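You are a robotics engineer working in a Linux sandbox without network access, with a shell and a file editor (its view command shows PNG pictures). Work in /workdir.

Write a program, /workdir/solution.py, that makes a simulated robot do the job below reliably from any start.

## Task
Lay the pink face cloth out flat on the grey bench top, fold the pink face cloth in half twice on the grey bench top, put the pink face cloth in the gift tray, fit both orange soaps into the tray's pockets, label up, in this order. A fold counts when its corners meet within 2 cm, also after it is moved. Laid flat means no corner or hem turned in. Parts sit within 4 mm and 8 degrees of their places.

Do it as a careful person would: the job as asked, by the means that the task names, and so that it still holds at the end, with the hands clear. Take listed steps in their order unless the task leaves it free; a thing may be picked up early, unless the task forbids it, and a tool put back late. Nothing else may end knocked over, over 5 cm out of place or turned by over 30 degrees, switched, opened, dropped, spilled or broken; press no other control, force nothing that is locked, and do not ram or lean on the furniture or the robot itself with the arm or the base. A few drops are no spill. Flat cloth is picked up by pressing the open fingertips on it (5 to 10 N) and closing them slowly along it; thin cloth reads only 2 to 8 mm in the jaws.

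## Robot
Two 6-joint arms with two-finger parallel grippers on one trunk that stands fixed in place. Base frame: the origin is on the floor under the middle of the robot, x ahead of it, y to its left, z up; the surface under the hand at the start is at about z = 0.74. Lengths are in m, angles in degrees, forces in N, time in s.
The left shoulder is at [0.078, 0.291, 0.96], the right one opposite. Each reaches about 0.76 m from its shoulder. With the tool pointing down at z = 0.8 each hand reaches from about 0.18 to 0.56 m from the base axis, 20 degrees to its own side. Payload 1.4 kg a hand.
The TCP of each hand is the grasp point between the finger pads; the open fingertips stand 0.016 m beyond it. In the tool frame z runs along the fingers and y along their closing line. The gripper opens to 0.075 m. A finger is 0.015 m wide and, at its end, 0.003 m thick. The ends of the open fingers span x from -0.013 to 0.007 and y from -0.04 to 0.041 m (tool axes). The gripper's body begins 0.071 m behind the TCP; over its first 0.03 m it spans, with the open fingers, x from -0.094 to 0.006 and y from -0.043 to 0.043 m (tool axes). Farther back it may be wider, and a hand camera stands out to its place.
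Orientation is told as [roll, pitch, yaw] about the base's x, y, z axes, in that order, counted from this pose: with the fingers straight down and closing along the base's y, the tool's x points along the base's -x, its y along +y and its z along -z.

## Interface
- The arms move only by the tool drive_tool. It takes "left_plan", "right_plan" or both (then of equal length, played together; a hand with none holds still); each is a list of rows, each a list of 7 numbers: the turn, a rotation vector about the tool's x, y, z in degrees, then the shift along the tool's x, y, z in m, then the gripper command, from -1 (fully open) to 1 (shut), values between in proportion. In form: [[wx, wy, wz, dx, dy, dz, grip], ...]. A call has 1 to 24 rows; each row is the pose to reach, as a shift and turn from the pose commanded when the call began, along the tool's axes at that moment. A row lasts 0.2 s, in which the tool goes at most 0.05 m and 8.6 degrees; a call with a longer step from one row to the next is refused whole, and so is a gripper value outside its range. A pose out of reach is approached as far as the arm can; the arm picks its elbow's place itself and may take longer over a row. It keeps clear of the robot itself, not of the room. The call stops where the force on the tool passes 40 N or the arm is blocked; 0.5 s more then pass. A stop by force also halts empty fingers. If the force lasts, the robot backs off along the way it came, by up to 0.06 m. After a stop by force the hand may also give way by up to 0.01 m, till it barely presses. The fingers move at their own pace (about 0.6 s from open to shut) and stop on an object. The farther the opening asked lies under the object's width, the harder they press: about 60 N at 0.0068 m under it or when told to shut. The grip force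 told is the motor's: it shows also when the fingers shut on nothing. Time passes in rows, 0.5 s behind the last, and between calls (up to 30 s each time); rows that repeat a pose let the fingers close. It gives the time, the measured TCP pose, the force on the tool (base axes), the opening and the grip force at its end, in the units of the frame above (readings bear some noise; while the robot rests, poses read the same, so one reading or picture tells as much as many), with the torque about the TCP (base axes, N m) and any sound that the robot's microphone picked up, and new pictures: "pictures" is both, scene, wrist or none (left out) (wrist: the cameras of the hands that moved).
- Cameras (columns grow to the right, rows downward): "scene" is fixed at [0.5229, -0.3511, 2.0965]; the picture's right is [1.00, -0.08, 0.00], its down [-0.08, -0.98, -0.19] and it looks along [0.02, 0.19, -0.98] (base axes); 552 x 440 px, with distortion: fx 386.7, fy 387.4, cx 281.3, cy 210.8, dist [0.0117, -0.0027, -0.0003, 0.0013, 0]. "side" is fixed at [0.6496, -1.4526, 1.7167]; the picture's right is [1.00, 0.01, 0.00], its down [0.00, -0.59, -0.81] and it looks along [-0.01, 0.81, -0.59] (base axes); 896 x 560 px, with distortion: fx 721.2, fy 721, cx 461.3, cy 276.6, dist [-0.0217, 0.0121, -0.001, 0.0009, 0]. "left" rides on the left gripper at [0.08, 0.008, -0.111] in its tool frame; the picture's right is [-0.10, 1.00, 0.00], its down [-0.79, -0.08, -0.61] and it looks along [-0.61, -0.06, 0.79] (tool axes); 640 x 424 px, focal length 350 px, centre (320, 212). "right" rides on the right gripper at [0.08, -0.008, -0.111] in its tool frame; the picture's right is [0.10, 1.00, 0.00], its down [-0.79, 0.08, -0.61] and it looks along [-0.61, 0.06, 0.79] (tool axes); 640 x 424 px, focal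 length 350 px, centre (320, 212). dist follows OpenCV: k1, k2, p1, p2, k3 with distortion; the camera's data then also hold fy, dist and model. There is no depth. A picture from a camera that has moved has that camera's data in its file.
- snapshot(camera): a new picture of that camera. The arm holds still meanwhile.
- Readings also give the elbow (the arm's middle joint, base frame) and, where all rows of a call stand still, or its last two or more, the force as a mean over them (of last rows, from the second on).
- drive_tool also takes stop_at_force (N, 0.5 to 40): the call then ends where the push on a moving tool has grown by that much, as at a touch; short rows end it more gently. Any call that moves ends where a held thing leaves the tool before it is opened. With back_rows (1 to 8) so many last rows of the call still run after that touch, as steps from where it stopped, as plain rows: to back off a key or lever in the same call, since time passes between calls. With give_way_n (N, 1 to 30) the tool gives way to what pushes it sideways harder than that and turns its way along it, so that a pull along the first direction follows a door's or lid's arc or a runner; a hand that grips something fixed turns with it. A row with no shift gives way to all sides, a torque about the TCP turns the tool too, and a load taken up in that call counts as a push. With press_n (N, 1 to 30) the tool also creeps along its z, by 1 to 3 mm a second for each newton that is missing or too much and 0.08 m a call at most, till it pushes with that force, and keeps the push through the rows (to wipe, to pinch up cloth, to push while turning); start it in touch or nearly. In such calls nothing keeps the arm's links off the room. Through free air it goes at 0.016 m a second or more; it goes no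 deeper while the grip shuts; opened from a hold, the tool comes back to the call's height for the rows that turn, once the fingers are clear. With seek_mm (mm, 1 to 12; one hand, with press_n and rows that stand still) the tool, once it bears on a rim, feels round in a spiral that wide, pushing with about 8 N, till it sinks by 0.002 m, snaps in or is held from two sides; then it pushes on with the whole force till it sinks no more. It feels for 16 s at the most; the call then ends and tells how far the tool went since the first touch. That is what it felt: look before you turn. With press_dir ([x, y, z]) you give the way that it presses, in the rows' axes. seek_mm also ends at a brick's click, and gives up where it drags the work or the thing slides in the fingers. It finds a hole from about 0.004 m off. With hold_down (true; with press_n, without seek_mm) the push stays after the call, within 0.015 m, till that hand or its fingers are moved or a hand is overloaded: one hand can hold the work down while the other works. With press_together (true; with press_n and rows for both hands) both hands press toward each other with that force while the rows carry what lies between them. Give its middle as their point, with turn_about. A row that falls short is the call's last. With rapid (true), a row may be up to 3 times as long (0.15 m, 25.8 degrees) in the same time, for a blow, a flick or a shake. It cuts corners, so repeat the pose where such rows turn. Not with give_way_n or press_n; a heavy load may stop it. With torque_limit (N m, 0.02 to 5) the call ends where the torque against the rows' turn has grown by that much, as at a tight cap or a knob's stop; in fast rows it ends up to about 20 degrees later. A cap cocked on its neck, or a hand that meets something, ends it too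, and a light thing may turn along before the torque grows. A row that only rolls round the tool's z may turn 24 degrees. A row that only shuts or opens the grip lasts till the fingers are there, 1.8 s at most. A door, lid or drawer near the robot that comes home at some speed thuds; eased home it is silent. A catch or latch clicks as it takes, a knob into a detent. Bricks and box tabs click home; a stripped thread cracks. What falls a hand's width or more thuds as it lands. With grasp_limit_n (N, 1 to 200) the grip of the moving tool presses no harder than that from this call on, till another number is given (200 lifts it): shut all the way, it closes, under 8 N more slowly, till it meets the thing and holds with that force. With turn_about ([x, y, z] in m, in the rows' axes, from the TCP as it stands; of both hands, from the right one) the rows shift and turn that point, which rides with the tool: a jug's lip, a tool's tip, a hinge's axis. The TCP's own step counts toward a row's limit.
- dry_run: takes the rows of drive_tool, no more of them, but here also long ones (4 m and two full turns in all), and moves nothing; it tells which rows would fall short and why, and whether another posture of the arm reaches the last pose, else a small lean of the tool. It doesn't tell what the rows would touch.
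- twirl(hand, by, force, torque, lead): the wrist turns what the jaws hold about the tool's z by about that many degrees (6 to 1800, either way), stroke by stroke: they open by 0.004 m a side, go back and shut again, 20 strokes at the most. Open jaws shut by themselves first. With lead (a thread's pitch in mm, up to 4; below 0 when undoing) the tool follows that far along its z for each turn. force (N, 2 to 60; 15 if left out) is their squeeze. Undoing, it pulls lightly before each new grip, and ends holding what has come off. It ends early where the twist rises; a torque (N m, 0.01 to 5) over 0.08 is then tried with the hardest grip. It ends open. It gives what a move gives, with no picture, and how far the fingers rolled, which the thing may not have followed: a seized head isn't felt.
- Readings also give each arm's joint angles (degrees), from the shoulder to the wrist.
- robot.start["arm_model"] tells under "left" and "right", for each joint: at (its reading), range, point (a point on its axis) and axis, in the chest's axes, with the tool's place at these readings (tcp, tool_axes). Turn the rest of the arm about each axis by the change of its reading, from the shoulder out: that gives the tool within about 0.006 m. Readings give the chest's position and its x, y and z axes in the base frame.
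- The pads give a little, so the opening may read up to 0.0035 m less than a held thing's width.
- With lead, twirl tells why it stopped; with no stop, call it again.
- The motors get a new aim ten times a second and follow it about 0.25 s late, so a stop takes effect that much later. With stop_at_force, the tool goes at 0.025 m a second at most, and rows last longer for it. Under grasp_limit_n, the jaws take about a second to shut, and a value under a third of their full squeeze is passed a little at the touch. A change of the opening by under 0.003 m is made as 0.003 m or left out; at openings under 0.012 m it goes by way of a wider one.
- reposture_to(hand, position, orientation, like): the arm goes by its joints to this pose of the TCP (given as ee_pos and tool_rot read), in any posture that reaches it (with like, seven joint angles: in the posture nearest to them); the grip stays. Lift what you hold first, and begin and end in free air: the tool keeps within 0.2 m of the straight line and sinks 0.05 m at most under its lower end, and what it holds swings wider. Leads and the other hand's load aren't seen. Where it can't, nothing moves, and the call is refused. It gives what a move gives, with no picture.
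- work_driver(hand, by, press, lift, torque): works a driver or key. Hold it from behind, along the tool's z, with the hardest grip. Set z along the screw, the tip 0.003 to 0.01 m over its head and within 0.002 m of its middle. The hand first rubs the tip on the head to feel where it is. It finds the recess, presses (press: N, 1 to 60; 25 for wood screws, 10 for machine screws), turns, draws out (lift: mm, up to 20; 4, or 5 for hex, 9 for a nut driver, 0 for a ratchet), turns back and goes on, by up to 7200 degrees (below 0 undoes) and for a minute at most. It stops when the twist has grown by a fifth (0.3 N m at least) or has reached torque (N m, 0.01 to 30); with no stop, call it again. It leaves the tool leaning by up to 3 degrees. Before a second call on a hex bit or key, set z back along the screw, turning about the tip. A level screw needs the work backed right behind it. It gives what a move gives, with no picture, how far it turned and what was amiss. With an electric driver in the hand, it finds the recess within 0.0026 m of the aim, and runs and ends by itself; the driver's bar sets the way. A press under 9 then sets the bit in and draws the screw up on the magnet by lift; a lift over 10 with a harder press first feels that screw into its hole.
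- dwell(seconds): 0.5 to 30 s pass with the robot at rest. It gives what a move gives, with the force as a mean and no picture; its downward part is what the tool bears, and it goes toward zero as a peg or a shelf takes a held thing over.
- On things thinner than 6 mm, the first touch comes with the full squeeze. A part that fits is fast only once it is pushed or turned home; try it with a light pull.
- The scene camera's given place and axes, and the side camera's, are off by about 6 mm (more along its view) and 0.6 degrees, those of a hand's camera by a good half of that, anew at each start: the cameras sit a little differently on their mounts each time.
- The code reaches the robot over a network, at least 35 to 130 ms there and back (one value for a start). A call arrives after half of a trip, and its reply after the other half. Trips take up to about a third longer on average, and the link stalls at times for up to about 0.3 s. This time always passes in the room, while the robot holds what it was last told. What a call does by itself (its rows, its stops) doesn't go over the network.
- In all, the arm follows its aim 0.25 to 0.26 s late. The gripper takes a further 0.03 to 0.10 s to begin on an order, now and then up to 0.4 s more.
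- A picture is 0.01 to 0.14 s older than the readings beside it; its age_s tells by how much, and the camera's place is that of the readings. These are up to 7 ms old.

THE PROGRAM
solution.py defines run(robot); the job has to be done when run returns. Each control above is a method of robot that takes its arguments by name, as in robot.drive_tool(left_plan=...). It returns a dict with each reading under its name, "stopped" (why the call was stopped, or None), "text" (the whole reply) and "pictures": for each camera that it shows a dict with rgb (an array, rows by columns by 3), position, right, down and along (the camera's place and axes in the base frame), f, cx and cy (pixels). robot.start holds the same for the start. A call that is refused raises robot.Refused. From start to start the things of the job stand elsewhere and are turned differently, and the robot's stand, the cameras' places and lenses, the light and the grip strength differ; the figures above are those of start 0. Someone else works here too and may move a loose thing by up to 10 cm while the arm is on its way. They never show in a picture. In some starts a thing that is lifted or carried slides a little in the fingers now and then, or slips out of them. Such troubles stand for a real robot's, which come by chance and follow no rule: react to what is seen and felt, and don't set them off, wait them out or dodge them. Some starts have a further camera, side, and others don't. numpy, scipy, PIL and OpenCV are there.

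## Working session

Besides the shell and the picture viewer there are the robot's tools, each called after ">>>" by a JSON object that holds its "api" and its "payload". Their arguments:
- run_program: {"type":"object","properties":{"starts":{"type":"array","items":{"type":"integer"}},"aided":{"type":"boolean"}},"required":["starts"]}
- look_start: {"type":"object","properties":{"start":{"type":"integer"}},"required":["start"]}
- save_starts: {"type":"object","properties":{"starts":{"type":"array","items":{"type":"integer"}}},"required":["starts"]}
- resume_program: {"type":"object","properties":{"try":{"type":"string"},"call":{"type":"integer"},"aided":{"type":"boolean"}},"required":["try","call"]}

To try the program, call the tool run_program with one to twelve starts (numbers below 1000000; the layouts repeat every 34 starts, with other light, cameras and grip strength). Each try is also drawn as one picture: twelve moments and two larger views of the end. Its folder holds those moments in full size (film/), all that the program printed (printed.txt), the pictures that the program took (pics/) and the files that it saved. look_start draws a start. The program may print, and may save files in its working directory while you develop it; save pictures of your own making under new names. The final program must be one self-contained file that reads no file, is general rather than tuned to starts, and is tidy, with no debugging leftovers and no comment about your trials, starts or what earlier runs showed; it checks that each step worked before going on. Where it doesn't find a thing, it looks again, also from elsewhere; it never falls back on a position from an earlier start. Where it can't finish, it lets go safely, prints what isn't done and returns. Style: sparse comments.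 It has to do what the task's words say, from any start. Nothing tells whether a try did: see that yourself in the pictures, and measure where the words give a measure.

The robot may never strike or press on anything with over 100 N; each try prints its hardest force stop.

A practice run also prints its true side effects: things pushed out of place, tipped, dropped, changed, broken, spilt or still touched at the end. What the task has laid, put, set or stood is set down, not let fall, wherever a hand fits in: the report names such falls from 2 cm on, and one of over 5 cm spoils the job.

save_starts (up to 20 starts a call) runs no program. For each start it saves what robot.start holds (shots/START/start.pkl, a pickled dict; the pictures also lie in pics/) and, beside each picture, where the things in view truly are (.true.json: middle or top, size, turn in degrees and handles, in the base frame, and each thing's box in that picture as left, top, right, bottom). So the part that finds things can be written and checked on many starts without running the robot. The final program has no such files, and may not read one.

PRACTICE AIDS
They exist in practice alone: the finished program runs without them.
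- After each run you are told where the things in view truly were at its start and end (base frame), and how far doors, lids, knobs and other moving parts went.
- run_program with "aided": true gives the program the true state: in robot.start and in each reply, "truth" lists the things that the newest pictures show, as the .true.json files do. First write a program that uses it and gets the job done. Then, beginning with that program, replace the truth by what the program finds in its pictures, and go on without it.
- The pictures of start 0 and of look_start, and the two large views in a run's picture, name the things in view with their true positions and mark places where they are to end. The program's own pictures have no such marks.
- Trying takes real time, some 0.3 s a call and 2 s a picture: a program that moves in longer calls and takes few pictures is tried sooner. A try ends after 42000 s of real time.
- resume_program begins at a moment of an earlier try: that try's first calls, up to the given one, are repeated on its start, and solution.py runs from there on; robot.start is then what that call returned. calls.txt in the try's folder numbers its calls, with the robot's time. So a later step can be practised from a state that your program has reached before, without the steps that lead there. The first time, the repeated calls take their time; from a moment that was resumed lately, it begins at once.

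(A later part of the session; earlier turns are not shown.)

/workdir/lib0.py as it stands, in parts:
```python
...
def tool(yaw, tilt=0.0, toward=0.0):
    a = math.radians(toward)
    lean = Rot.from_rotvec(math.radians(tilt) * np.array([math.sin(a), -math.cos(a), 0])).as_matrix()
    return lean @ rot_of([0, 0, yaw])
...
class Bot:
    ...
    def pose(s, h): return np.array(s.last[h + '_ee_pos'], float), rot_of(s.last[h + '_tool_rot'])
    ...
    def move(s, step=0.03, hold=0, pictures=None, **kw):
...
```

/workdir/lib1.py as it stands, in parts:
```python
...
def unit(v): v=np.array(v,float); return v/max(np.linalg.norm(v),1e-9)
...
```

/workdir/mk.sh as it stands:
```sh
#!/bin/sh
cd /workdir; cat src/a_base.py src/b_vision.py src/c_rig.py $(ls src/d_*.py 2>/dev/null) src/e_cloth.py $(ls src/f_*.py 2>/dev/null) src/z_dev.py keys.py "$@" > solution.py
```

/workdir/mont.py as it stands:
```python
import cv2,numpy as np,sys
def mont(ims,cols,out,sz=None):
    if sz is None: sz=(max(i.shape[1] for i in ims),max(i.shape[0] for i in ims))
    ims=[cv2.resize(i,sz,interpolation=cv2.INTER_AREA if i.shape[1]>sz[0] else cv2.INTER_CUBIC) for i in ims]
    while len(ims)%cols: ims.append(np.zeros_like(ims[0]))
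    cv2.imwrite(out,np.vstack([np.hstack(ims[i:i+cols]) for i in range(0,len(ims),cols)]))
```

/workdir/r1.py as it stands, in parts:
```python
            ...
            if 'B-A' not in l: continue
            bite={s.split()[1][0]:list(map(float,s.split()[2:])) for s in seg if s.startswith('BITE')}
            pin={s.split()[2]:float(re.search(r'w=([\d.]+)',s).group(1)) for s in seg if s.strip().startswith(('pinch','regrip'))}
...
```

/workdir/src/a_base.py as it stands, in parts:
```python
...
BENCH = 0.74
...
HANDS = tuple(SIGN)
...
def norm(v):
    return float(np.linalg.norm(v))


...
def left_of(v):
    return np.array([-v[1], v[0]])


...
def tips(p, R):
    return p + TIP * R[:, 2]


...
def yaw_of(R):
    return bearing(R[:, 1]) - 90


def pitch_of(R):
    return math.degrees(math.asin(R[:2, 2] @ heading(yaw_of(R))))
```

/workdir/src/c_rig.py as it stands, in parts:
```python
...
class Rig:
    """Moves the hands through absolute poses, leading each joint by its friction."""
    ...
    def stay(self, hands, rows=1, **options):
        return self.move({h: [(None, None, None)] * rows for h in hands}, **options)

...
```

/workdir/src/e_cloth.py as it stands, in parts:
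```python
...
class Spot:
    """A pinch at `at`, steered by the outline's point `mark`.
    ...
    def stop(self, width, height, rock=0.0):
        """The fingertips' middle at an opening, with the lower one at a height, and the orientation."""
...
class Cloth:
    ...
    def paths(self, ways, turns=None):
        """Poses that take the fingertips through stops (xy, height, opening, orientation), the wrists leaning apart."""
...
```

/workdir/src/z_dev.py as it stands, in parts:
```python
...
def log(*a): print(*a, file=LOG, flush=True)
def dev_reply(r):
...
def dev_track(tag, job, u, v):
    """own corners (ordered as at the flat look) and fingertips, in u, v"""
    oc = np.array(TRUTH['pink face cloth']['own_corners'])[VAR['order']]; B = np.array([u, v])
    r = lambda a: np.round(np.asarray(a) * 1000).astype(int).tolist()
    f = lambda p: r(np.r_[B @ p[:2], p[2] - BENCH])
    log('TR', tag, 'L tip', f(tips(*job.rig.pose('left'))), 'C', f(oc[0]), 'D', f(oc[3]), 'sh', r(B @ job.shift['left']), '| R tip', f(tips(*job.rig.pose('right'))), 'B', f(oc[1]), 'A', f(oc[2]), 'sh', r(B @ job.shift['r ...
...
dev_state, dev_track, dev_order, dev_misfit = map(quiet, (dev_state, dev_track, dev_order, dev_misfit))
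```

```bash
cd /workdir && python3 - <<'E'
s=open('r1.py').read()
s=s.replace("bite={s.split()[1][0]:list(map(float,s.split()[2:])) for s in seg if s.startswith('BITE')}","""bite={s.split()[1][0]:list(map(float,s.split()[2:])) for s in seg if s.startswith('BITE') and 'gauged' not in s}
            for s in seg:
                if s.startswith('BITE') and 'gauged' in s: w=s.split(); bite={'l':[float(w[3]),float(w[5])],'r':[float(w[8]),float(w[10])]}""")
open('r1.py','w').write(s)
E
python3 r1.py 039 040 041 | sed 's/, /,/g' | tr -d "'" | sort -k2,2 -s
```

```text
039_start2   l bite [31.0,22.0] w 0.0048 0.0046 0.0046 tip-base [-42,-40,32] corner-tip [-8,25,-3] corner-base [-50,-15] moved [-8,33] GAP [10,-16] [4.9,-0.7,-6.9]
039_start3   l bite [36.0,31.0] w 0.004 0.0038 0.0038 tip-base [-51,-39,34] corner-tip [-3,16,3] corner-base [-54,-23] moved [24,-44] GAP [1,-12] [3.3,0.5,-5.2]
040_start0   l bite [31.0,46.0] w 0.0051 0.0048 0.0048 tip-base [-54,-21,35] corner-tip [2,11,5] corner-base [-52,-10] moved [-16,2] GAP [8,-7] [-1.7,2.8,-1.8]
040_start6   l bite [32.0,41.0] w 0.0052 0.005 0.005 tip-base [-59,-20,33] corner-tip [3,13,8] corner-base [-56,-7] moved [9,-55] GAP [-7,-6] [-4.2,3.8,-0.3]
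040_start7   l bite [26.0,16.0] w 0.004 0.004 0.004 tip-base [-44,-37,38] corner-tip [-5,17,5] corner-base [-49,-20] moved [-17,50] GAP [21,-10] [2.9,1.3,-4.0]
041_start2   l bite [24.0,-27.0] w 0.0038 0.0038 0.0038 tip-base [-35,-41,35] corner-tip [-12,24,5] corner-base [-47,-17] moved [29,-6] GAP [14,-12] [3.8,0.3,-5.4]
041_start4   l bite [23.0,-22.0] w 0.0045 0.0043 0.004 tip-base [-51,-32,36] corner-tip [0,15,10] corner-base [-51,-17] moved [9,0] GAP [-14,-7] [1.7,2.1,-2.8]
041_start5   l bite [29.0,-12.0] w 0.0023 0.0023 0.0023 tip-base [-62,-6,34] corner-tip [7,1,4] corner-base [-55,-5] moved [-7,-3] GAP [-25,-9] [-4.5,4.2,0.2]
041_start9   l bite [26.0,-27.0] w 0.0045 0.0045 0.0045 tip-base [-39,-37,38] corner-tip [-12,16,5] corner-base [-51,-21] moved [21,-4] GAP [16,-17] [4.1,0.5,-5.2]
039_start2   r bite [33.0,16.0] w 0.005 0.0046 0.0046 tip-base [-44,18,41] corner-tip [-11,-22,-3] corner-base [-55,-4] moved [0,40] GAP [-8,-14] [5.8,0.6,-5.0]
039_start3   r bite [25.0,17.0] w 0.0021 0.0019 0.0021 tip-base [-42,23,45] corner-tip [10,-38,-9] corner-base [-32,-15] moved [-2,-42] GAP [-11,-5] [14.2,0.4,-5.3]
040_start0   r bite [30.0,20.0] w 0.0046 0.0045 0.0045 tip-base [-42,25,41] corner-tip [-8,-31,-5] corner-base [-50,-6] moved [-11,2] GAP [2,-4] [6.6,1.8,-3.3]
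040_start6   r bite [33.0,16.0] w 0.005 0.0047 0.0047 tip-base [-51,29,43] corner-tip [-8,-26,-6] corner-base [-59,3] moved [0,-48] GAP [-6,-4] [8.8,0.8,-4.7]
040_start7   r bite [21.0,24.0] w 0.0036 0.0032 0.0032 tip-base [-31,20,40] corner-tip [-2,-24,10] corner-base [-33,-4] moved [-11,57] GAP [4,-8] [4.0,1.8,-3.3]
041_start2   r bite [30.0,27.0] w 0.0048 0.0046 0.0046 tip-base [-38,16,40] corner-tip [-12,-22,-3] corner-base [-50,-6] moved [1,-4] GAP [3,-7] [5.0,1.6,-3.5]
041_start4   r bite [28.0,25.0] w 0.0045 0.0035 0.0035 tip-base [-50,7,33] corner-tip [2,-13,14] corner-base [-48,-6] moved [5,6] GAP [-10,-5] [0.4,2.7,-2.0]
041_start5   r bite [29.0,21.0] w 0.0042 0.0036 0.0036 tip-base [-43,5,41] corner-tip [0,-12,7] corner-base [-43,-7] moved [3,4] GAP [-12,-5] [3.7,2.2,-2.6]
041_start9   r bite [31.0,18.0] w 0.0038 0.0038 0.0038 tip-base [-42,-1,33] corner-tip [-2,-8,0] corner-base [-44,-9] moved [-4,-4] GAP [6,-9] [1.6,2.7,-1.9]
039_start12  l bite [24.0,31.0] w 0.0048 0.0048 0.0046 tip-base [-43,-27,35] corner-tip [-1,10,5] corner-base [-44,-17] moved [-4,9] GAP [12,-14] [-0.4,1.9,-3.1]
039_start22  l bite [26.0,32.0] w 0.004 0.003 0.003 tip-base [-49,-40,32] corner-tip [0,3,13] corner-base [-49,-37] moved [14,-16] GAP [-8,-10] [3.2,1.0,-4.5]
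040_start11  l bite [26.0,17.0] w 0.0042 0.0042 0.0042 tip-base [-44,-31,38] corner-tip [-8,16,4] corner-base [-52,-15] moved [-6,1] GAP [3,-8] [2.1,0.9,-4.5]
040_start13  l bite [22.0,32.0] w 0.0039 0.0025 0.0025 tip-base [-39,-40,34] corner-tip [1,17,15] corner-base [-38,-23] moved [-12,17] GAP [14,-25] [0.4,2.5,-2.2]
040_start14  l bite [24.0,15.0] w 0.0063 0.0064 0.0064 tip-base [-38,-36,37] corner-tip [-9,19,3] corner-base [-47,-17] moved [-9,29] GAP [8,-14] [2.2,1.1,-4.3]
040_start16  l bite [25.0,28.0] w 0.0036 0.0035 0.0031 tip-base [-42,-32,34] corner-tip [-2,13,5] corner-base [-44,-19] moved [-13,12] GAP [3,-14] [-2.1,3.1,-1.3]
040_start17  l bite [38.0,23.0] w 0.0062 0.0038 0.0038 tip-base [-53,-35,36] corner-tip [-10,20,2] corner-base [-63,-15] moved [0,-18] GAP [-5,-10] [1.1,1.8,-3.2]
040_start20  l bite [26.0,20.0] w 0.0042 0.0042 0.0042 tip-base [-46,-38,34] corner-tip [-6,17,0] corner-base [-52,-21] moved [-19,57] GAP [29,-14] [1.8,1.8,-3.3]
040_start21  l bite [32.0,19.0] w 0.004 0.0036 0.0036 tip-base [-51,-30,37] corner-tip [-8,19,0] corner-base [-59,-11] moved [-10,5] GAP [1,-11] [2.8,0.9,-4.6]
040_start23  l bite [25.0,28.0] w 0.0043 0.0043 0.0043 tip-base [-41,-42,36] corner-tip [-5,15,6] corner-base [-46,-27] moved [43,-83] GAP [20,1] [-0.3,2.4,-2.4]
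041_start10  l bite [28.0,-20.0] w 0.004 0.004 0.004 tip-base [-46,-37,37] corner-tip [-10,17,5] corner-base [-56,-20] moved [-8,2] GAP [1,-12] [1.4,1.5,-3.6]
041_start12  l bite [24.0,-19.0] w 0.0041 0.0039 0.0039 tip-base [-52,-32,34] corner-tip [1,11,1] corner-base [-51,-21] moved [8,-3] GAP [0,-12] [-0.8,2.3,-2.5]
041_start19  l bite [22.0,-22.0] w 0.0037 0.0034 0.0034 tip-base [-43,-34,38] corner-tip [-1,15,12] corner-base [-44,-19] moved [-8,-4] GAP [-5,-15] [1.4,0.8,-4.7]
041_start22  l bite [24.0,-23.0] w 0.0047 0.0046 0.0046 tip-base [-41,-38,36] corner-tip [1,20,13] corner-base [-40,-18] moved [7,0] GAP [-3,-14] [3.1,0.6,-5.0]
041_start26  l bite [30.0,-22.0] w 0.0037 0.0033 0.0033 tip-base [-43,-38,37] corner-tip [-5,19,5] corner-base [-48,-19] moved [11,-6] GAP [2,-7] [0.3,1.9,-3.1]
041_start29  l bite [30.0,-19.0] w 0.004 0.004 0.004 tip-base [-56,-32,35] corner-tip [-4,19,5] corner-base [-60,-13] moved [5,-1] GAP [-2,-9] [-3.0,2.8,-1.8]
039_start12  r bite [31.0,21.0] w 0.0037 0.0037 0.0037 tip-base [-56,18,37] corner-tip [-2,-24,-3] corner-base [-58,-6] moved [-4,10] GAP [-6,-11] [6.9,1.0,-4.4]
039_start22  r bite [25.0,22.0] w 0.0042 0.0032 0.0032 tip-base [-42,1,30] corner-tip [0,-13,8] corner-base [-42,-12] moved [-5,-10] GAP [-8,-2] [1.5,2.1,-2.8]
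040_start11  r bite [31.0,24.0] w 0.0046 0.0045 0.0045 tip-base [-37,24,41] corner-tip [-8,-29,-4] corner-base [-45,-5] moved [-4,10] GAP [3,-8] [7.0,-0.3,-6.3]
040_start13  r bite [30.0,23.0] w 0.0045 0.0045 0.0045 tip-base [-47,3,38] corner-tip [-5,-14,1] corner-base [-52,-11] moved [0,22] GAP [-11,-18] [2.2,2.0,-2.9]
040_start14  r bite [29.0,24.0] w 0.0046 0.0046 0.0046 tip-base [-38,17,39] corner-tip [-10,-25,-4] corner-base [-48,-8] moved [-3,34] GAP [-7,-11] [4.4,2.0,-3.0]
040_start16  r bite [28.0,20.0] w 0.0036 0.0036 0.0036 tip-base [-41,20,39] corner-tip [-3,-28,-3] corner-base [-44,-8] moved [-1,14] GAP [0,-10] [6.3,1.3,-4.0]
040_start17  r bite [32.0,18.0] w 0.0051 0.0049 0.0049 tip-base [-57,31,38] corner-tip [-6,-34,-8] corner-base [-63,-3] moved [2,-10] GAP [-9,-7] [11.8,0.3,-5.5]
040_start20  r bite [32.0,27.0] w 0.0036 0.0036 0.0036 tip-base [-28,14,45] corner-tip [-4,-31,-3] corner-base [-32,-17] moved [-13,60] GAP [10,-8] [6.0,1.8,-3.2]
040_start21  r bite [27.0,30.0] w 0.004 0.004 0.004 tip-base [-47,9,36] corner-tip [1,-12,4] corner-base [-46,-3] moved [-1,8] GAP [-5,-10] [-1.1,2.8,-1.7]
040_start23  r bite [17.0,40.0] w 0.0035 0.0035 0.0035 tip-base [-15,47,44] corner-tip [3,-50,-9] corner-base [-12,-3] moved [14,-85] GAP [19,6] [15.1,0.3,-5.5]
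041_start10  r bite [31.0,19.0] w 0.0037 0.0035 0.0035 tip-base [-37,12,38] corner-tip [-1,-14,9] corner-base [-38,-2] moved [2,8] GAP [-5,-12] [2.6,1.7,-3.4]
041_start12  r bite [26.0,28.0] w 0.0039 0.0036 0.0036 tip-base [-45,20,43] corner-tip [8,-27,-1] corner-base [-37,-7] moved [10,0] GAP [-14,-11] [9.6,1.2,-4.1]
041_start19  r bite [32.0,23.0] w 0.0046 0.0027 0.0027 tip-base [-47,10,39] corner-tip [2,-17,11] corner-base [-45,-7] moved [2,-3] GAP [-12,-14] [5.1,0.8,-4.7]
041_start22  r bite [28.0,23.0] w 0.0036 0.0034 0.0034 tip-base [-38,10,38] corner-tip [-2,-14,4] corner-base [-40,-4] moved [4,3] GAP [-7,-9] [2.1,2.6,-2.1]
041_start26  r bite [28.0,35.0] w 0.0033 0.0033 0.0033 tip-base [-25,48,40] corner-tip [-15,-44,-7] corner-base [-40,4] moved [-4,5] GAP [9,-3] [13.3,0.3,-5.4]
041_start29  r bite [31.0,23.0] w 0.0037 0.0035 0.0035 tip-base [-33,23,42] corner-tip [-6,-23,-2] corner-base [-39,0] moved [1,3] GAP [4,-8] [7.0,0.6,-5.0]
```

```bash
cd /workdir && for n in 2 9 4 22; do echo == $n; awk '/^FOLD1/{f=1} /^ST fold1/{print; exit} f' runs/041_start$n/log.txt | sed 's/, /,/g; s/| R tip.*top/top/; s/  */ /g' | grep -v " r p=\|sight right\|gauge r\|LEVEL r\|BITE right" | cut -c1-150; done
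```

```text
== 2
FOLD1
 sight left [ 3. -12.] [-22. -11.] 0.98
 sight left [-3. 1.] [-19. -23.] 0.97
 touch t=98 l p=[0.283 0.246 0.763] e=[-12. 2.4 2. ] rot=[ 12. -13. -91.] F=[-4. 2. 24.] w=0.0395 ff=0.1
 touch t=102 l p=[0.297 0.245 0.761] e=[-2.5 1. 3.3] rot=[ -3. -14. -88.] F=[-4. -1. 12.] w=0.0394 ff=0.1
 sight left [0. 6.] [-22. -22.] 0.97
 gauge l in=-2.5 side=-4.9 level=2.5
 LEVEL l layers=1 bench=3.8 step=0.3 trim=-5.4
 pinch t=104 l p=[0.307 0.246 0.76 ] e=[-6.4 0.3 3.3] rot=[ 4. -14. -90.] F=[-5. 0. 17.] w=0.0038 ff=15.8
BITE left 24 -27 0.0038
 carry t=107 l p=[0.279 0.244 0.9 ] e=[ 3.1 -0.1 -0.3] rot=[ 1. -14. -89.] F=[-1. 2. -4.] w=0.0038 ff=15.0
 carry t=109 l p=[0.302 0.238 0.817] e=[ 2.1 -3.2 0.6] rot=[ 0. -15. -89.] F=[-0. -2. 3.] w=0.0038 ff=15.0
 sight left [13. -7.] [-22. -16.] 0.91
TR lay L tip [308,229,61] C [297,256,67] D [438,281,9] sh [-10,-22] top 74
 carry t=112 l p=[0.369 0.235 0.822] e=[-3.2 -1.8 -2.4] rot=[ -0. -14. -89.] F=[-8. -0. 1.] w=0.0038 ff=15.0
 sight left [-7. 16.] [ -9. -22.] 0.99
TR lay L tip [374,225,67] C [364,251,73] D [438,281,9] sh [-16,-5] top 80
 carry t=115 l p=[0.392 0.248 0.795] e=[-1.1 -4.9 -1.1] rot=[ -0. -15. -90.] F=[-7. -1. 1.] w=0.0038 ff=15.0
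 sight left [-1. -6.] [-16. -6.] 0.96
TR lay L tip [403,240,44] C [391,264,49] D [438,281,9] sh [-17,-11] top 55
 carry t=120 l p=[0.403 0.246 0.771] e=[-1.1 -1.6 2.1] rot=[ -0. -15. -89.] F=[-6. 1. 2.] w=0.0038 ff=15.3
 carry t=121 l p=[0.406 0.246 0.769] e=[ 1.1 -1.9 4.2] rot=[ 0. -15. -89.] F=[-4. 0. 4.] w=0.0038 ff=15.3
 carry t=123 l p=[0.42 0.251 0.774] e=[0.9 3.4 2.9] rot=[ 18. -13. -93.] F=[-7. -1. 5.] w=0.0461 ff=0.1
 carry t=124 l p=[0.422 0.251 0.819] e=[3.5 2.8 1.4] rot=[ 19. -13. -93.] F=[-1. -1. -3.] w=0.0461 ff=0.0
LOOK t=131/940 area=0.51 angles=[100,104,88,96] open=0.51 top=0.765 oc=[[0.461,0.282,0.744],[0.475,0.27,0.752],[0.449,0.01,0.753],[0.446,0.017,0.743]]
ST fold1 B-A[3,-7] C-D[14,-12] z [3,13,12,4] A [446,10] D [467,275] top 25 t=131
== 9
FOLD1
 sight left [4. 1.] [-6. 1.] 0.98
 sight left [-3. 0.] [-2. 2.] 0.98
 touch t=118 l p=[0.297 0.367 0.763] e=[-15. -2. 2.3] rot=[ 12. -14. -89.] F=[-5. -1. 22.] w=0.039 ff=0.1
 touch t=121 l p=[0.317 0.37 0.761] e=[0.5 1. 3.6] rot=[ -3. -14. -86.] F=[-1. 1. 10.] w=0.039 ff=0.0
 sight left [2. 6.] [-5. 2.] 0.97
 gauge l in=-1.7 side=-5.0 level=2.9
 LEVEL l layers=1 bench=4.1 step=0.5 trim=-5.2
 pinch t=124 l p=[0.326 0.371 0.76 ] e=[-7.4 -0.1 3.7] rot=[ 4. -14. -87.] F=[-6. -1. 15.] w=0.0045 ff=7.9
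BITE left 26 -27 0.0045
 carry t=127 l p=[0.299 0.369 0.901] e=[ 3.7 -0.2 0.9] rot=[ 1. -14. -87.] F=[-0. -2. -3.] w=0.0045 ff=8.0
 carry t=129 l p=[0.32 0.364 0.817] e=[0.1 0.9 0.3] rot=[ -0. -14. -86.] F=[0. 1. 2.] w=0.0045 ff=7.7
 sight left [13. -8.] [-3. 8.] 0.96
TR lay L tip [338,340,62] C [327,356,66] D [473,369,3] sh [10,2] top 74
 carry t=132 l p=[0.393 0.358 0.827] e=[ 0.2 -2.5 1.6] rot=[ 0. -14. -87.] F=[-8. -0. -1.] w=0.0045 ff=8.0
 sight left [-6. -1.] [10. 3.] 0.97
TR lay L tip [410,330,71] C [399,347,76] D [473,369,3] sh [4,1] top 84
 carry t=134 l p=[0.415 0.359 0.799] e=[ 0.9 -1.7 2.4] rot=[ 0. -14. -87.] F=[-7. -1. 2.] w=0.0045 ff=7.3
 sight left [-2. 4.] [4. 2.] 0.97
TR lay L tip [434,332,41] C [422,348,46] D [473,369,3] sh [2,6] top 54
 carry t=139 l p=[0.422 0.364 0.769] e=[-2.5 -1.3 0.5] rot=[ -0. -14. -87.] F=[-7. -2. 3.] w=0.0045 ff=7.4
 carry t=140 l p=[0.422 0.365 0.768] e=[-2.2 -1.1 3. ] rot=[ -0. -14. -87.] F=[-4. -2. 4.] w=0.0045 ff=7.7
 carry t=142 l p=[0.439 0.368 0.773] e=[0.3 1.5 2.4] rot=[ 18. -13. -91.] F=[-7. -2. 5.] w=0.0464 ff=0.4
 carry t=143 l p=[0.443 0.368 0.819] e=[3.9 1.1 0.9] rot=[ 19. -13. -91.] F=[ 0. -0. -4.] w=0.0464 ff=0.1
LOOK t=151/1093 area=0.52 angles=[106,119,85,101] open=0.52 top=0.765 oc=[[0.475,0.395,0.743],[0.492,0.379,0.75],[0.469,0.118,0.754],[0.463,0.127,0.74
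ST fold1 B-A[6,-9] C-D[16,-17] z [3,14,10,3] A [469,98] D [494,365] top 25 t=151
== 4
FOLD1
 sight left [ 0. -1.] [-4. 5.] 0.96
 sight left [0. 0.] [-4. 4.] 0.96
 touch t=82 l p=[0.302 0.265 0.761] e=[-4.4 1.2 0.5] rot=[ 14. -13. -89.] F=[-0. 3. 10.] w=0.0387 ff=0.1
 touch t=86 l p=[0.307 0.264 0.76 ] e=[-3.7 -0.1 3. ] rot=[ -4. -14. -85.] F=[-1. -1. 10.] w=0.0385 ff=0.0
 sight left [-1. 1.] [-4. 4.] 0.98
 gauge l in=-3.2 side=-0.8 level=2.2
 LEVEL l layers=1 bench=1.7 step=2.1 trim=-2.8
 pinch t=89 l p=[0.316 0.264 0.759] e=[-6.6 -1.2 2.1] rot=[ 7. -14. -87.] F=[-6. 1. 13.] w=0.0045 ff=17.0
BITE left 23 -22 0.0045
 carry t=91 l p=[0.29 0.261 0.9 ] e=[ 4.3 -0.6 -0.1] rot=[ 1. -14. -86.] F=[-0. 2. -3.] w=0.0043 ff=14.6
 carry t=93 l p=[0.319 0.255 0.817] e=[ 0.9 -0.9 0.3] rot=[ 0. -14. -86.] F=[ 1. -1. 3.] w=0.004 ff=15.2
 sight left [-13. 7.] [-5. 5.] 0.98
TR lay L tip [341,226,61] C [340,243,71] D [465,270,3] sh [-17,11] top 75
 carry t=96 l p=[0.364 0.265 0.824] e=[-1.2 -1.1 -0.2] rot=[ 0. -14. -86.] F=[-6. -2. 1.] w=0.004 ff=14.8
 sight left [0. 4.] [-18. 10.] 0.97
TR lay L tip [385,233,69] C [385,249,78] D [465,270,3] sh [-17,15] top 84
 carry t=99 l p=[0.391 0.271 0.796] e=[-1.6 -1.2 -0.2] rot=[ 0. -14. -86.] F=[-7. -2. 1.] w=0.004 ff=15.3
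 sight left [-1. 2.] [-18. 14.] 0.96
TR lay L tip [414,238,39] C [414,253,49] D [465,270,3] sh [-17,17] top 53
 carry t=103 l p=[0.402 0.273 0.769] e=[-2.2 -3. 0.9] rot=[ -0. -14. -86.] F=[-6. -1. 3.] w=0.004 ff=14.7
 carry t=104 l p=[0.402 0.273 0.767] e=[-1.9 -2.8 3. ] rot=[ -0. -14. -86.] F=[-5. -1. 6.] w=0.004 ff=14.6
 carry t=106 l p=[0.418 0.277 0.77 ] e=[-0.2 0.3 -0.2] rot=[ 18. -13. -90.] F=[-7. -0. 3.] w=0.046 ff=0.0
 carry t=108 l p=[0.422 0.277 0.817] e=[ 4.1 0.3 -0.3] rot=[ 19. -13. -90.] F=[-1. -0. -4.] w=0.046 ff=0.0
LOOK t=114/730 area=0.52 angles=[109,95,90,96] open=0.52 top=0.761 oc=[[0.449,0.304,0.743],[0.436,0.296,0.756],[0.467,0.039,0.754],[0.477,0.045,0.743]
ST fold1 B-A[-10,-5] C-D[-14,-7] z [3,14,16,3] A [479,9] D [474,270] top 21 t=114
== 22
FOLD1
 sight left [ 3. -5.] [-4. -6.] 0.98
 sight left [-3. 1.] [ -1. -11.] 0.98
 touch t=117 l p=[0.3 0.263 0.762] e=[-12.8 3. 1.3] rot=[ 12. -13. -89.] F=[-5. 2. 22.] w=0.039 ff=0.0
 touch t=120 l p=[0.315 0.261 0.76 ] e=[-1.9 1.2 3. ] rot=[ -4. -14. -86.] F=[-2. -1. 12.] w=0.0388 ff=0.0
 sight left [6. 1.] [ -4. -10.] 0.96
 gauge l in=-8.2 side=0.8 level=2.2
NOTE again
 touch t=124 l p=[0.322 0.26 0.76 ] e=[-1.7 0.6 2.9] rot=[ -4. -14. -86.] F=[-3. -1. 12.] w=0.0388 ff=0.1
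 sight left [1. 2.] [ 3. -10.] 0.95
 gauge l in=-3.1 side=-1.2 level=2.0
 LEVEL l layers=1 bench=3.1 step=0.6 trim=-5.0
 pinch t=127 l p=[0.331 0.261 0.759] e=[-7.1 0.2 3. ] rot=[ 4. -14. -87.] F=[-6. 0. 16.] w=0.0047 ff=16.3
BITE left 24 -23 0.0047
 carry t=130 l p=[0.305 0.26 0.901] e=[4.9 1. 0.9] rot=[ 2. -14. -87.] F=[-0. 2. -3.] w=0.0046 ff=15.2
 carry t=132 l p=[0.326 0.251 0.815] e=[ 1.4 -0.5 -1.4] rot=[ -0. -14. -86.] F=[-0. -2. 3.] w=0.0046 ff=15.7
 sight left [19. -8.] [ 4. -8.] 0.93
TR lay L tip [343,226,59] C [344,248,73] D [486,260,5] sh [21,-14] top 73
 carry t=135 l p=[0.402 0.249 0.822] e=[-1.3 -2.3 -2. ] rot=[ -0. -14. -87.] F=[-8. -1. 1.] w=0.0046 ff=15.2
 sight left [-4. 1.] [ 22. -13.] 0.92
TR lay L tip [418,220,67] C [419,239,79] D [486,260,5] sh [17,-13] top 79
 carry t=138 l p=[0.426 0.252 0.794] e=[-1. -2.4 -1.7] rot=[ 0. -14. -87.] F=[-8. -1. 1.] w=0.0046 ff=15.1
 sight left [-1. 2.] [ 18. -12.] 0.95
TR lay L tip [445,222,41] C [446,242,54] D [486,260,5] sh [17,-11] top 54
 carry t=142 l p=[0.436 0.257 0.768] e=[-1.9 -0.1 0.4] rot=[ -1. -14. -86.] F=[-7. -2. 3.] w=0.0046 ff=14.9
 carry t=143 l p=[0.438 0.257 0.767] e=[-0.8 0.1 2.9] rot=[ -0. -14. -86.] F=[-3. -2. 4.] w=0.0046 ff=15.5
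 carry t=146 l p=[0.454 0.259 0.772] e=[1.3 1.7 2.3] rot=[ 18. -13. -90.] F=[-9. 2. 5.] w=0.0462 ff=0.1
 carry t=147 l p=[0.455 0.26 0.817] e=[ 2.1 2.3 -0.1] rot=[ 19. -13. -90.] F=[-1. -0. -4.] w=0.0462 ff=0.1
LOOK t=154/1136 area=0.51 angles=[99,93,93,93] open=0.51 top=0.758 oc=[[0.474,0.29,0.745],[0.472,0.026,0.744],[0.466,0.017,0.754],[0.472,0.276,0.75]]
ST fold1 B-A[-7,-9] C-D[-3,-14] z [4,14,10,5] A [473,-4] D [493,260] top 18 t=154
```

```bash
cd /workdir && cat > r2.py <<'E'
import re,glob,sys,numpy as np
n=lambda s:[np.array(eval(x),float) for x in re.findall(r'\[[^\[\]]*\]',s)]
out={'l':[],'r':[]}
for d in sorted(sum([glob.glob(f'runs/{r}_start*') for r in sys.argv[1:]],[])):
    L=open(d+'/log.txt').read().split('\n')
    for i,l in enumerate(L):
        if l.startswith('ST fold1') and 'B-A' in l:
            j=max(k for k in range(i) if L[k].startswith('FOLD1'))
            seg=L[j:i+1]
            tr={}
            for s in seg:
                if s.startswith('TR'): tr.setdefault(s.split()[1],[]).append(n(s))
            if 'pinch' not in tr or 'low' not in tr: continue
            oc0=np.array(eval([s for s in L[:j] if s.startswith('LOOK')][-1].split('oc=')[1]))*1000
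            oc1=np.array(eval([s for s in seg if s.startswith('LOOK')][-1].split('oc=')[1]))*1000
            P=tr['pinch'][0]; D,A=P[2][:2],P[6][:2]
            best=None
            for a in np.radians(np.arange(-25,25,0.02)):
                B=np.array([[np.cos(a),np.sin(a)],[-np.sin(a),np.cos(a)]]); q=oc0[:,:2]@B.T
                e=np.linalg.norm(q-D,axis=1).min()+np.linalg.norm(q-A,axis=1).min()
                if best is None or e<best[0]: best=e,B,q
            e,B,q=best; idx=lambda p:int(np.argmin(np.linalg.norm(q-p[:2],axis=1)))
            f=np.c_[oc1[:,:2]@B.T,oc1[:,2]-740]
            for h,o in (('l',0),('r',4)):
                c,b=idx(P[o+1]),idx(P[o+2]); ref=tr['lay'][-1][o+2]
                r=lambda a:np.round(a).astype(int).tolist()
                s=f'{d[5:]:12s} {h} base z{ref[2]:.0f} '
                for k in ('placed','low'):
                    t=tr[k][0]; s+=f'| {k} tip{r((t[o]-ref)[::2])} c{r((t[o+1]-ref)[::2])} b{r((t[o+2]-ref)[0])} '
                s+=f'| end c{r((f[c]-ref)[::2])} b{r((f[b]-ref)[0])} GAP {r((f[c]-f[b])[0])} unroll {r((f[c]-tr["low"][0][o+1])[0])}'
                s+=' '+[x for x in seg if x.startswith('BITE')][0].split(' r ')[h=='r'].replace('BITE l','').replace('gauged','g').replace('true','t')
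                s+=' trim '+[x for x in seg if 'LEVEL '+h in x][0].split('trim=')[1]
                out[h].append(s.replace(', ',','))
for h in out: print('\n'.join(out[h]))
E
python3 r2.py 039 040; grep -n "def defaults" -A12 src/x26.py
```

```text
039_start12  l base z3 | placed tip[-35,9] c[-36,15] b1 | low tip[-35,7] c[-35,13] b1 | end c[19,12] b7 GAP 12 unroll 54  g 24 t 31 trim -3.1
039_start2   l base z9 | placed tip[-35,4] c[-44,3] b2 | low tip[-33,2] c[-42,2] b4 | end c[31,10] b23 GAP 8 unroll 73  g 31 t 22 trim -6.9
039_start22  l base z3 | placed tip[-29,10] c[-31,24] b1 | low tip[-26,9] c[-28,23] b4 | end c[-4,7] b4 GAP -8 unroll 24  g 26 t 32 trim -4.5
039_start3   l base z5 | placed tip[-40,10] c[-43,13] b0 | low tip[-40,8] c[-43,11] b0 | end c[10,9] b9 GAP 2 unroll 53  g 36 t 31 trim -5.2
040_start0   l base z3 | placed tip[-42,8] c[-41,13] b1 | low tip[-38,7] c[-36,13] b7 | end c[9,13] b1 GAP 8 unroll 45  g 31 t 46 trim -1.8
040_start11  l base z3 | placed tip[-32,10] c[-40,15] b0 | low tip[-31,7] c[-39,12] b-1 | end c[2,14] b-1 GAP 3 unroll 41  g 26 t 17 trim -4.5
040_start13  l base z3 | placed tip[-25,12] c[-25,27] b3 | low tip[-25,10] c[-25,26] b3 | end c[11,3] b-3 GAP 14 unroll 36  g 22 t 32 trim -2.2
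040_start14  l base z3 | placed tip[-30,13] c[-40,17] b3 | low tip[-27,10] c[-37,14] b5 | end c[18,11] b12 GAP 7 unroll 55  g 24 t 15 trim -4.3
040_start16  l base z4 | placed tip[-30,7] c[-32,12] b1 | low tip[-28,5] c[-30,10] b3 | end c[6,8] b3 GAP 2 unroll 36  g 25 t 28 trim -1.3
040_start17  l base z3 | placed tip[-43,10] c[-54,13] b2 | low tip[-42,8] c[-54,11] b2 | end c[1,13] b5 GAP -5 unroll 55  g 38 t 23 trim -3.2
040_start20  l base z5 | placed tip[-37,8] c[-44,8] b9 | low tip[-34,7] c[-41,8] b12 | end c[45,0] b18 GAP 27 unroll 86  g 26 t 20 trim -3.3
040_start21  l base z5 | placed tip[-36,10] c[-43,11] b1 | low tip[-34,9] c[-41,10] b1 | end c[-2,12] b-2 GAP 0 unroll 39  g 32 t 19 trim -4.6
040_start23  l base z3 | placed tip[-32,10] c[-39,16] b5 | low tip[-31,8] c[-37,15] b6 | end c[29,3] b9 GAP 19 unroll 66  g 25 t 28 trim -2.4
040_start6   l base z3 | placed tip[-41,7] c[-37,16] b-3 | low tip[-40,4] c[-36,12] b-4 | end c[-22,14] b-16 GAP -6 unroll 14  g 32 t 41 trim -0.3
040_start7   l base z3 | placed tip[-34,11] c[-41,17] b0 | low tip[-33,9] c[-40,15] b1 | end c[34,2] b14 GAP 20 unroll 74  g 26 t 16 trim -4.0
039_start12  r base z4 | placed tip[-43,14] c[-45,11] b-1 | low tip[-42,12] c[-44,9] b0 | end c[-9,12] b-2 GAP -6 unroll 35 g 31 t 21 trim -4.4
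039_start2   r base z3 | placed tip[-35,13] c[-46,12] b2 | low tip[-32,13] c[-42,11] b6 | end c[-7,8] b2 GAP -9 unroll 35 g 33 t 16 trim -5.0
039_start22  r base z5 | placed tip[-26,10] c[-27,19] b0 | low tip[-24,9] c[-25,19] b0 | end c[-15,7] b-7 GAP -8 unroll 10 g 25 t 22 trim -2.8
039_start3   r base z3 | placed tip[-25,20] c[-13,10] b2 | low tip[-23,20] c[-12,10] b2 | end c[-12,10] b-1 GAP -11 unroll 0 g 25 t 17 trim -5.3
040_start0   r base z3 | placed tip[-28,15] c[-37,12] b-3 | low tip[-27,16] c[-35,12] b-2 | end c[-7,11] b-8 GAP 2 unroll 28 g 30 t 20 trim -3.3
040_start11  r base z3 | placed tip[-27,16] c[-37,13] b-2 | low tip[-25,15] c[-34,12] b1 | end c[-1,12] b-3 GAP 3 unroll 33 g 31 t 24 trim -6.3
040_start13  r base z3 | placed tip[-36,13] c[-41,15] b2 | low tip[-33,12] c[-39,14] b4 | end c[-11,10] b1 GAP -12 unroll 28 g 30 t 23 trim -2.9
040_start14  r base z3 | placed tip[-30,12] c[-40,10] b1 | low tip[-26,13] c[-36,10] b5 | end c[-9,11] b-1 GAP -7 unroll 27 g 29 t 24 trim -3.0
040_start16  r base z3 | placed tip[-26,13] c[-30,11] b2 | low tip[-25,11] c[-28,9] b4 | end c[-2,8] b-1 GAP 0 unroll 26 g 28 t 20 trim -4.0
040_start17  r base z3 | placed tip[-39,18] c[-46,11] b2 | low tip[-37,16] c[-44,10] b4 | end c[-8,12] b2 GAP -10 unroll 36 g 32 t 18 trim -5.5
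040_start20  r base z3 | placed tip[-22,18] c[-30,16] b0 | low tip[-21,16] c[-29,14] b1 | end c[3,17] b-6 GAP 9 unroll 32 g 32 t 27 trim -3.2
040_start21  r base z3 | placed tip[-32,7] c[-31,11] b1 | low tip[-30,7] c[-29,12] b3 | end c[-6,11] b-1 GAP -6 unroll 23 g 27 t 30 trim -1.7
040_start23  r base z3 | placed tip[-6,24] c[1,20] b4 | low tip[-5,24] c[2,20] b5 | end c[35,0] b16 GAP 18 unroll 33 g 17 t 40 trim -5.5
040_start6   r base z3 | placed tip[-39,17] c[-48,10] b-1 | low tip[-38,15] c[-47,11] b0 | end c[-3,10] b2 GAP -5 unroll 44 g 33 t 16 trim -4.7
040_start7   r base z3 | placed tip[-16,16] c[-17,26] b0 | low tip[-14,13] c[-16,23] b-4 | end c[-6,8] b-9 GAP 3 unroll 10 g 21 t 24 trim -3.3
```

```bash
cd /workdir && awk '$2>126 && $2<152' runs/041_start9/calls.txt | tr '\n' ';'; echo; awk '/^FOLD1/{f=1} /^ST fold1/{print; exit} f' runs/041_start9/log.txt | grep "carry\|gauge" | tail -14 | cut -c1-170; cat src/x25.py | head -40
```

```text
71 126.8 s drive_tool;72 126.9 s dry_run;73 129.1 s drive_tool;74 129.8 s drive_tool;75 130.0 s dry_run;76 132.0 s drive_tool;77 132.7 s drive_tool;78 132.9 s dry_run;79 134.4 s drive_tool;80 135.4 s drive_tool;81 136.4 s drive_tool;82 137.1 s drive_tool;83 137.3 s dry_run;84 138.6 s drive_tool;85 138.7 s dry_run;86 139.7 s drive_tool;87 139.7 s dry_run;88 141.9 s drive_tool;89 141.9 s dry_run;90 143.3 s drive_tool;91 144.3 s drive_tool;92 144.4 s dry_run;93 149.7 s drive_tool;94 150.7 s drive_tool;95 150.8 s snapshot;96 151.3 s dry_run;
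  carry   t=129 l p=[0.32  0.364 0.817] e=[0.1 0.9 0.3] rot=[ -0. -14. -86.] F=[0. 1. 2.] w=0.0045 ff=7.7
  carry   t=129 r p=[0.344 0.119 0.81 ] e=[ 0.9  4.3 -0.3] rot=[ -2. -42.  95.] F=[-6. -5.  2.] w=0.0038 ff=52.2
  carry   t=132 l p=[0.393 0.358 0.827] e=[ 0.2 -2.5  1.6] rot=[  0. -14. -87.] F=[-8. -0. -1.] w=0.0045 ff=8.0
  carry   t=132 r p=[0.397 0.114 0.819] e=[2.3 2.5 0.8] rot=[ -1. -42.  94.] F=[-8. -8.  1.] w=0.0038 ff=51.6
  carry   t=134 l p=[0.415 0.359 0.799] e=[ 0.9 -1.7  2.4] rot=[  0. -14. -87.] F=[-7. -1.  2.] w=0.0045 ff=7.3
  carry   t=134 r p=[0.428 0.119 0.788] e=[ 1.4  2.8 -2. ] rot=[ -1. -42.  94.] F=[-9. -6.  1.] w=0.0038 ff=52.4
  carry   t=139 l p=[0.422 0.364 0.769] e=[-2.5 -1.3  0.5] rot=[ -0. -14. -87.] F=[-7. -2.  3.] w=0.0045 ff=7.4
  carry   t=139 r p=[0.447 0.121 0.767] e=[5.7 3.6 5.4] rot=[ -1. -43.  94.] F=[-10.  -6.   3.] w=0.0038 ff=52.0
  carry   t=140 l p=[0.422 0.365 0.768] e=[-2.2 -1.1  3. ] rot=[ -0. -14. -87.] F=[-4. -2.  4.] w=0.0045 ff=7.7
  carry   t=140 r p=[0.449 0.122 0.766] e=[6.9 4.6 7.7] rot=[ -2. -43.  95.] F=[-8. -4.  4.] w=0.0038 ff=51.9
  carry   t=142 l p=[0.439 0.368 0.773] e=[0.3 1.5 2.4] rot=[ 18. -13. -91.] F=[-7. -2.  5.] w=0.0464 ff=0.4
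  carry   t=142 r p=[0.458 0.118 0.767] e=[ 1.1 -0.3  2.4] rot=[-22. -40. 108.] F=[-9. -6.  4.] w=0.0461 ff=0.1
  carry   t=143 l p=[0.443 0.368 0.819] e=[3.9 1.1 0.9] rot=[ 19. -13. -91.] F=[ 0. -0. -4.] w=0.0464 ff=0.1
  carry   t=143 r p=[0.458 0.117 0.809] e=[ 0.4 -1.5 -2.4] rot=[-22. -40. 108.] F=[-1.  0. -4.] w=0.0461 ff=0.1

def flip_stow(self, outline):
    log('STOW')
    rig, hand = self.rig, 'right'
    quad, u, v = self.frame_of(outline)
    bite = VAR['d3']
    at = quad[2] + VAR['s3'] * unit(quad[1] - quad[2]) + bite * v
    azimuth = bearing(self.tray[0] - base_of(hand)) - 55

    def landing(tray, at):
        trail, overhang = heading(azimuth + wrap(bearing(tray[1][:, 0]) - azimuth, 90)), quad.mean(0) - at
        return points_of(tray, BED)[:2] - (overhang @ v + VAR['back3']) * trail - (overhang @ u) * left_of(trail), trail

    end, trail = landing(self.tray, at)
    poses = (at, bearing(u), 0), (at - 0.025 * v, bearing(u), 8), (at, bearing(u), 44), (end, bearing(trail) + 90, -VAR['out3'])
    turns = self.steady(hand, *poses) or self.steady(hand, *poses[:3])
    if not turns:
        raise Failed('the folded cloth is out of reach')
    log('  pitch', round(math.degrees(math.asin(-turns[0][2, 0]))), 'trail', bearing(trail))
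    spot = Spot(at, quad[2] - 0.03 * u, turns[0], v, VAR['step3'])
    leant = turn_of(-math.radians(VAR['out3']) * np.r_[u, 0]) @ spot.R

    def down(tray, stops):
        end, trail = landing(tray, spot.at)
        return ({hand: [(end + x * trail, *rest) for x, *rest in stops]},
                {hand: rz(math.radians(bearing(trail) - bearing(-v))) @ leant})

    rig.travel({hand: self.paths(*down(self.tray, [(0.02, 0.1)]))[hand][0][:2]}, 0.06, hold=1, pictures='wrist')
    shift = np.r_[self.shift[hand], 0]
    seen = sight_tray(rig.hand_view(hand), (self.tray[0] + shift, self.tray[1]))
    log('  tray', None if seen is None else (seen[0] - self.tray[0] - shift) * 1000); DBG.clear()
    if self.pinch(quad, {hand: spot}, min(bite + 0.018, SPAN), 4, True, push=VAR['push3']):
        tray = self.tray if seen is None else (seen[0] - np.r_[self.shift[hand], 0], seen[1])
        rig.stay([hand], pictures='wrist')
        dev_gaps('held', u, v)
        if (self.carry({hand: [(spot.at + 0.01 * v, 0.05, None, spot.stop(0, 0)[3]), (spot.at + 0.04 * v, 0.1), (spot.at + 0.05 * v, 0.15)]},
                       {hand: spot.R}, pictures='wrist') and not dev_gaps('up', u, v)
                and self.carry(*down(tray, [(VAR['down'][0][0], 0.15)]), 0.025, hold=1, pictures='wrist')):
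            end, trail = landing(tray, spot.at); VAR['uv'] = left_of(trail), trail; dev_gaps('over', *VAR['uv'])
            for stop in VAR['down'][1:]:
```

```bash
cd /workdir && cat > src/x29.py <<'E'
def setup(robot):
    dev_reply(robot.start); rig=Rig(robot); job=Cloth(rig)
    for h in HANDS: rig.arms[h].width=0.0012 if h=='left' else 0.0
    rig.stay(HANDS,pictures='wrist')
    oc=np.array(TRUTH['pink face cloth']['own_corners'])
    k=np.argsort(-oc[:,1]); l=k[:2][np.argsort(oc[k[:2],0])]; r=k[2:][np.argsort(oc[k[2:],0])]
    VAR['order']=[l[0],r[0],r[1],l[1]]
    v=unit(oc[l[1],:2]-oc[r[1],:2]); u=-left_of(v); VAR['uv']=u,v
    pins={}
    for h in HANDS:
        p,R=rig.pose(h); t=tips(p,R); job.floor[h]=t[2]-BENCH-0.008-0.003
        pins[h]=Spot(t[:2]-0.003*u,None,tool(yaw_of(R),pitch_of(R)),-u)
    return rig,job,pins,u,v
def run(robot):
    try:
        rig,job,pins,u,v=setup(robot); dev_track('start',job,u,v)
        for w,z in ((0.014,0),(0.022,0),(0.03,0),(0.038,0),(0.046,0),(0.046,0.009),(0.046,0.022),(0.046,0.047)):
            rig.move(job.paths({h:[s.stop(w,job.floor[h]+0.008+z,-0.3*w)] for h,s in pins.items()}),step=0.02,pictures='wrist')
            dev_track(f'{w} {z}',job,u,v)
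    except Exception: log('  | EXC',traceback.format_exc()[-600:])
E
./mk.sh src/x29.py
```

```text
(no output)
```

>>> {"api": "resume_program", "payload": {"try": "041_start9", "call": 86, "aided": true}}

```text
start 9: the program ran to its end; ended at 149 s after 9 calls; force stops 0; side effects: none; picture: runs/042_start9/film.png
truly, at the start (base frame, m): pink face cloth middle [0.583, 0.406, 0.758], its own corners [[0.58, 0.433, 0.743], [0.454, 0.407, 0.745], [0.494, 0.385, 0.762], [0.651, 0.328, 0.743]], 37% lying open; grey bench top top [0.595, -0.03, 0.74], turned -90.0 degrees; gift tray top [0.553, -0.059, 0.745], turned -146.0 degrees; wooden gift tray middle [0.527, -0.076, 0.756], turned -146.0 degrees; lemongrass guest soap middle [0.293, -0.106, 0.754], turned -103.0 degrees; lemongrass guest soap middle [0.276, -0.182, 0.754], turned -103.0 degrees; white soap tray middle [0.285, -0.144, 0.744], turned -103.0 degrees
truly, at the end (base frame, m): pink face cloth middle [0.42, 0.262, 0.747], its own corners [[0.48, 0.399, 0.743], [0.497, 0.385, 0.75], [0.48, 0.125, 0.755], [0.474, 0.133, 0.743]], 51% lying open; grey bench top top [0.595, -0.03, 0.74], turned -90.0 degrees; gift tray top [0.553, -0.059, 0.745], turned -146.0 degrees; wooden gift tray middle [0.527, -0.076, 0.756], turned -146.0 degrees; lemongrass guest soap middle [0.293, -0.106, 0.754], turned -103.0 degrees; lemongrass guest soap middle [0.276, -0.182, 0.754], turned -103.0 degrees; white soap tray middle [0.285, -0.144, 0.744], turned -103.0 degrees; funnel holder middle [0.615, 0.445, 0.428], turned -90.0 degrees
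```

```bash
cd /workdir; sed 's/, /,/g' runs/042_start9/log.txt | cut -c1-200; ls runs/042_start9/pics | grep png | tr '\n' ' '; python3 - <<'E'
import cv2,glob
from mont import mont
ims=[]
for h in ('left','right'):
    for f in sorted(glob.glob(f'runs/042_start9/pics/*_{h}.png'))[-9:]:
        im=cv2.imread(f)[::-1,::-1][40:424,100:540].copy(); cv2.putText(im,f.split('/')[-1][:5],(3,24),0,0.8,(0,0,255),2); ims.append(im)
mont(ims,5,'v/m0.png',(390,340))
E
```

```text
TR start L tip [448,329,12] C [436,344,18] D [482,363,4] sh [0,0] | R tip [457,101,14] B [455,92,14] A [482,101,5] sh [0,0] top 28
TR 0.014 0 L tip [448,331,13] C [435,342,20] D [487,365,3] sh [0,0] | R tip [458,102,9] B [455,92,6] A [478,99,3] sh [0,0] top 24
TR 0.022 0 L tip [464,333,16] C [448,346,17] D [500,364,3] sh [0,0] | R tip [467,104,11] B [466,93,24] A [482,99,3] sh [0,0] top 34
TR 0.03 0 L tip [473,334,17] C [467,336,47] D [508,363,3] sh [0,0] | R tip [471,102,13] B [476,92,23] A [481,99,3] sh [0,0] top 47
TR 0.038 0 L tip [477,334,18] C [478,335,52] D [508,363,3] sh [0,0] | R tip [476,103,14] B [485,90,17] A [482,99,3] sh [0,0] top 52
TR 0.046 0 L tip [482,333,19] C [490,336,51] D [509,363,3] sh [0,0] | R tip [480,104,15] B [486,91,17] A [484,100,3] sh [0,0] top 51
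TR 0.046 0.009 L tip [482,333,22] C [490,336,51] D [509,363,3] sh [0,0] | R tip [480,103,17] B [486,91,16] A [484,100,3] sh [0,0] top 51
TR 0.046 0.022 L tip [476,333,33] C [486,337,52] D [508,363,3] sh [0,0] | R tip [477,100,25] B [488,90,15] A [482,98,3] sh [0,0] top 52
TR 0.046 0.047 L tip [474,332,56] C [516,344,34] D [508,363,3] sh [0,0] | R tip [477,99,51] B [488,90,15] A [482,98,3] sh [0,0] top 34
104_left.png 104_right.png 105_left.png 105_right.png 107_left.png 107_right.png 108_left.png 108_right.png 109_left.png 109_right.png 110_left.png 110_right.png 111_left.png 111_right.png 112_left.png 112_right.png 113_left.png 113_right.png 
```

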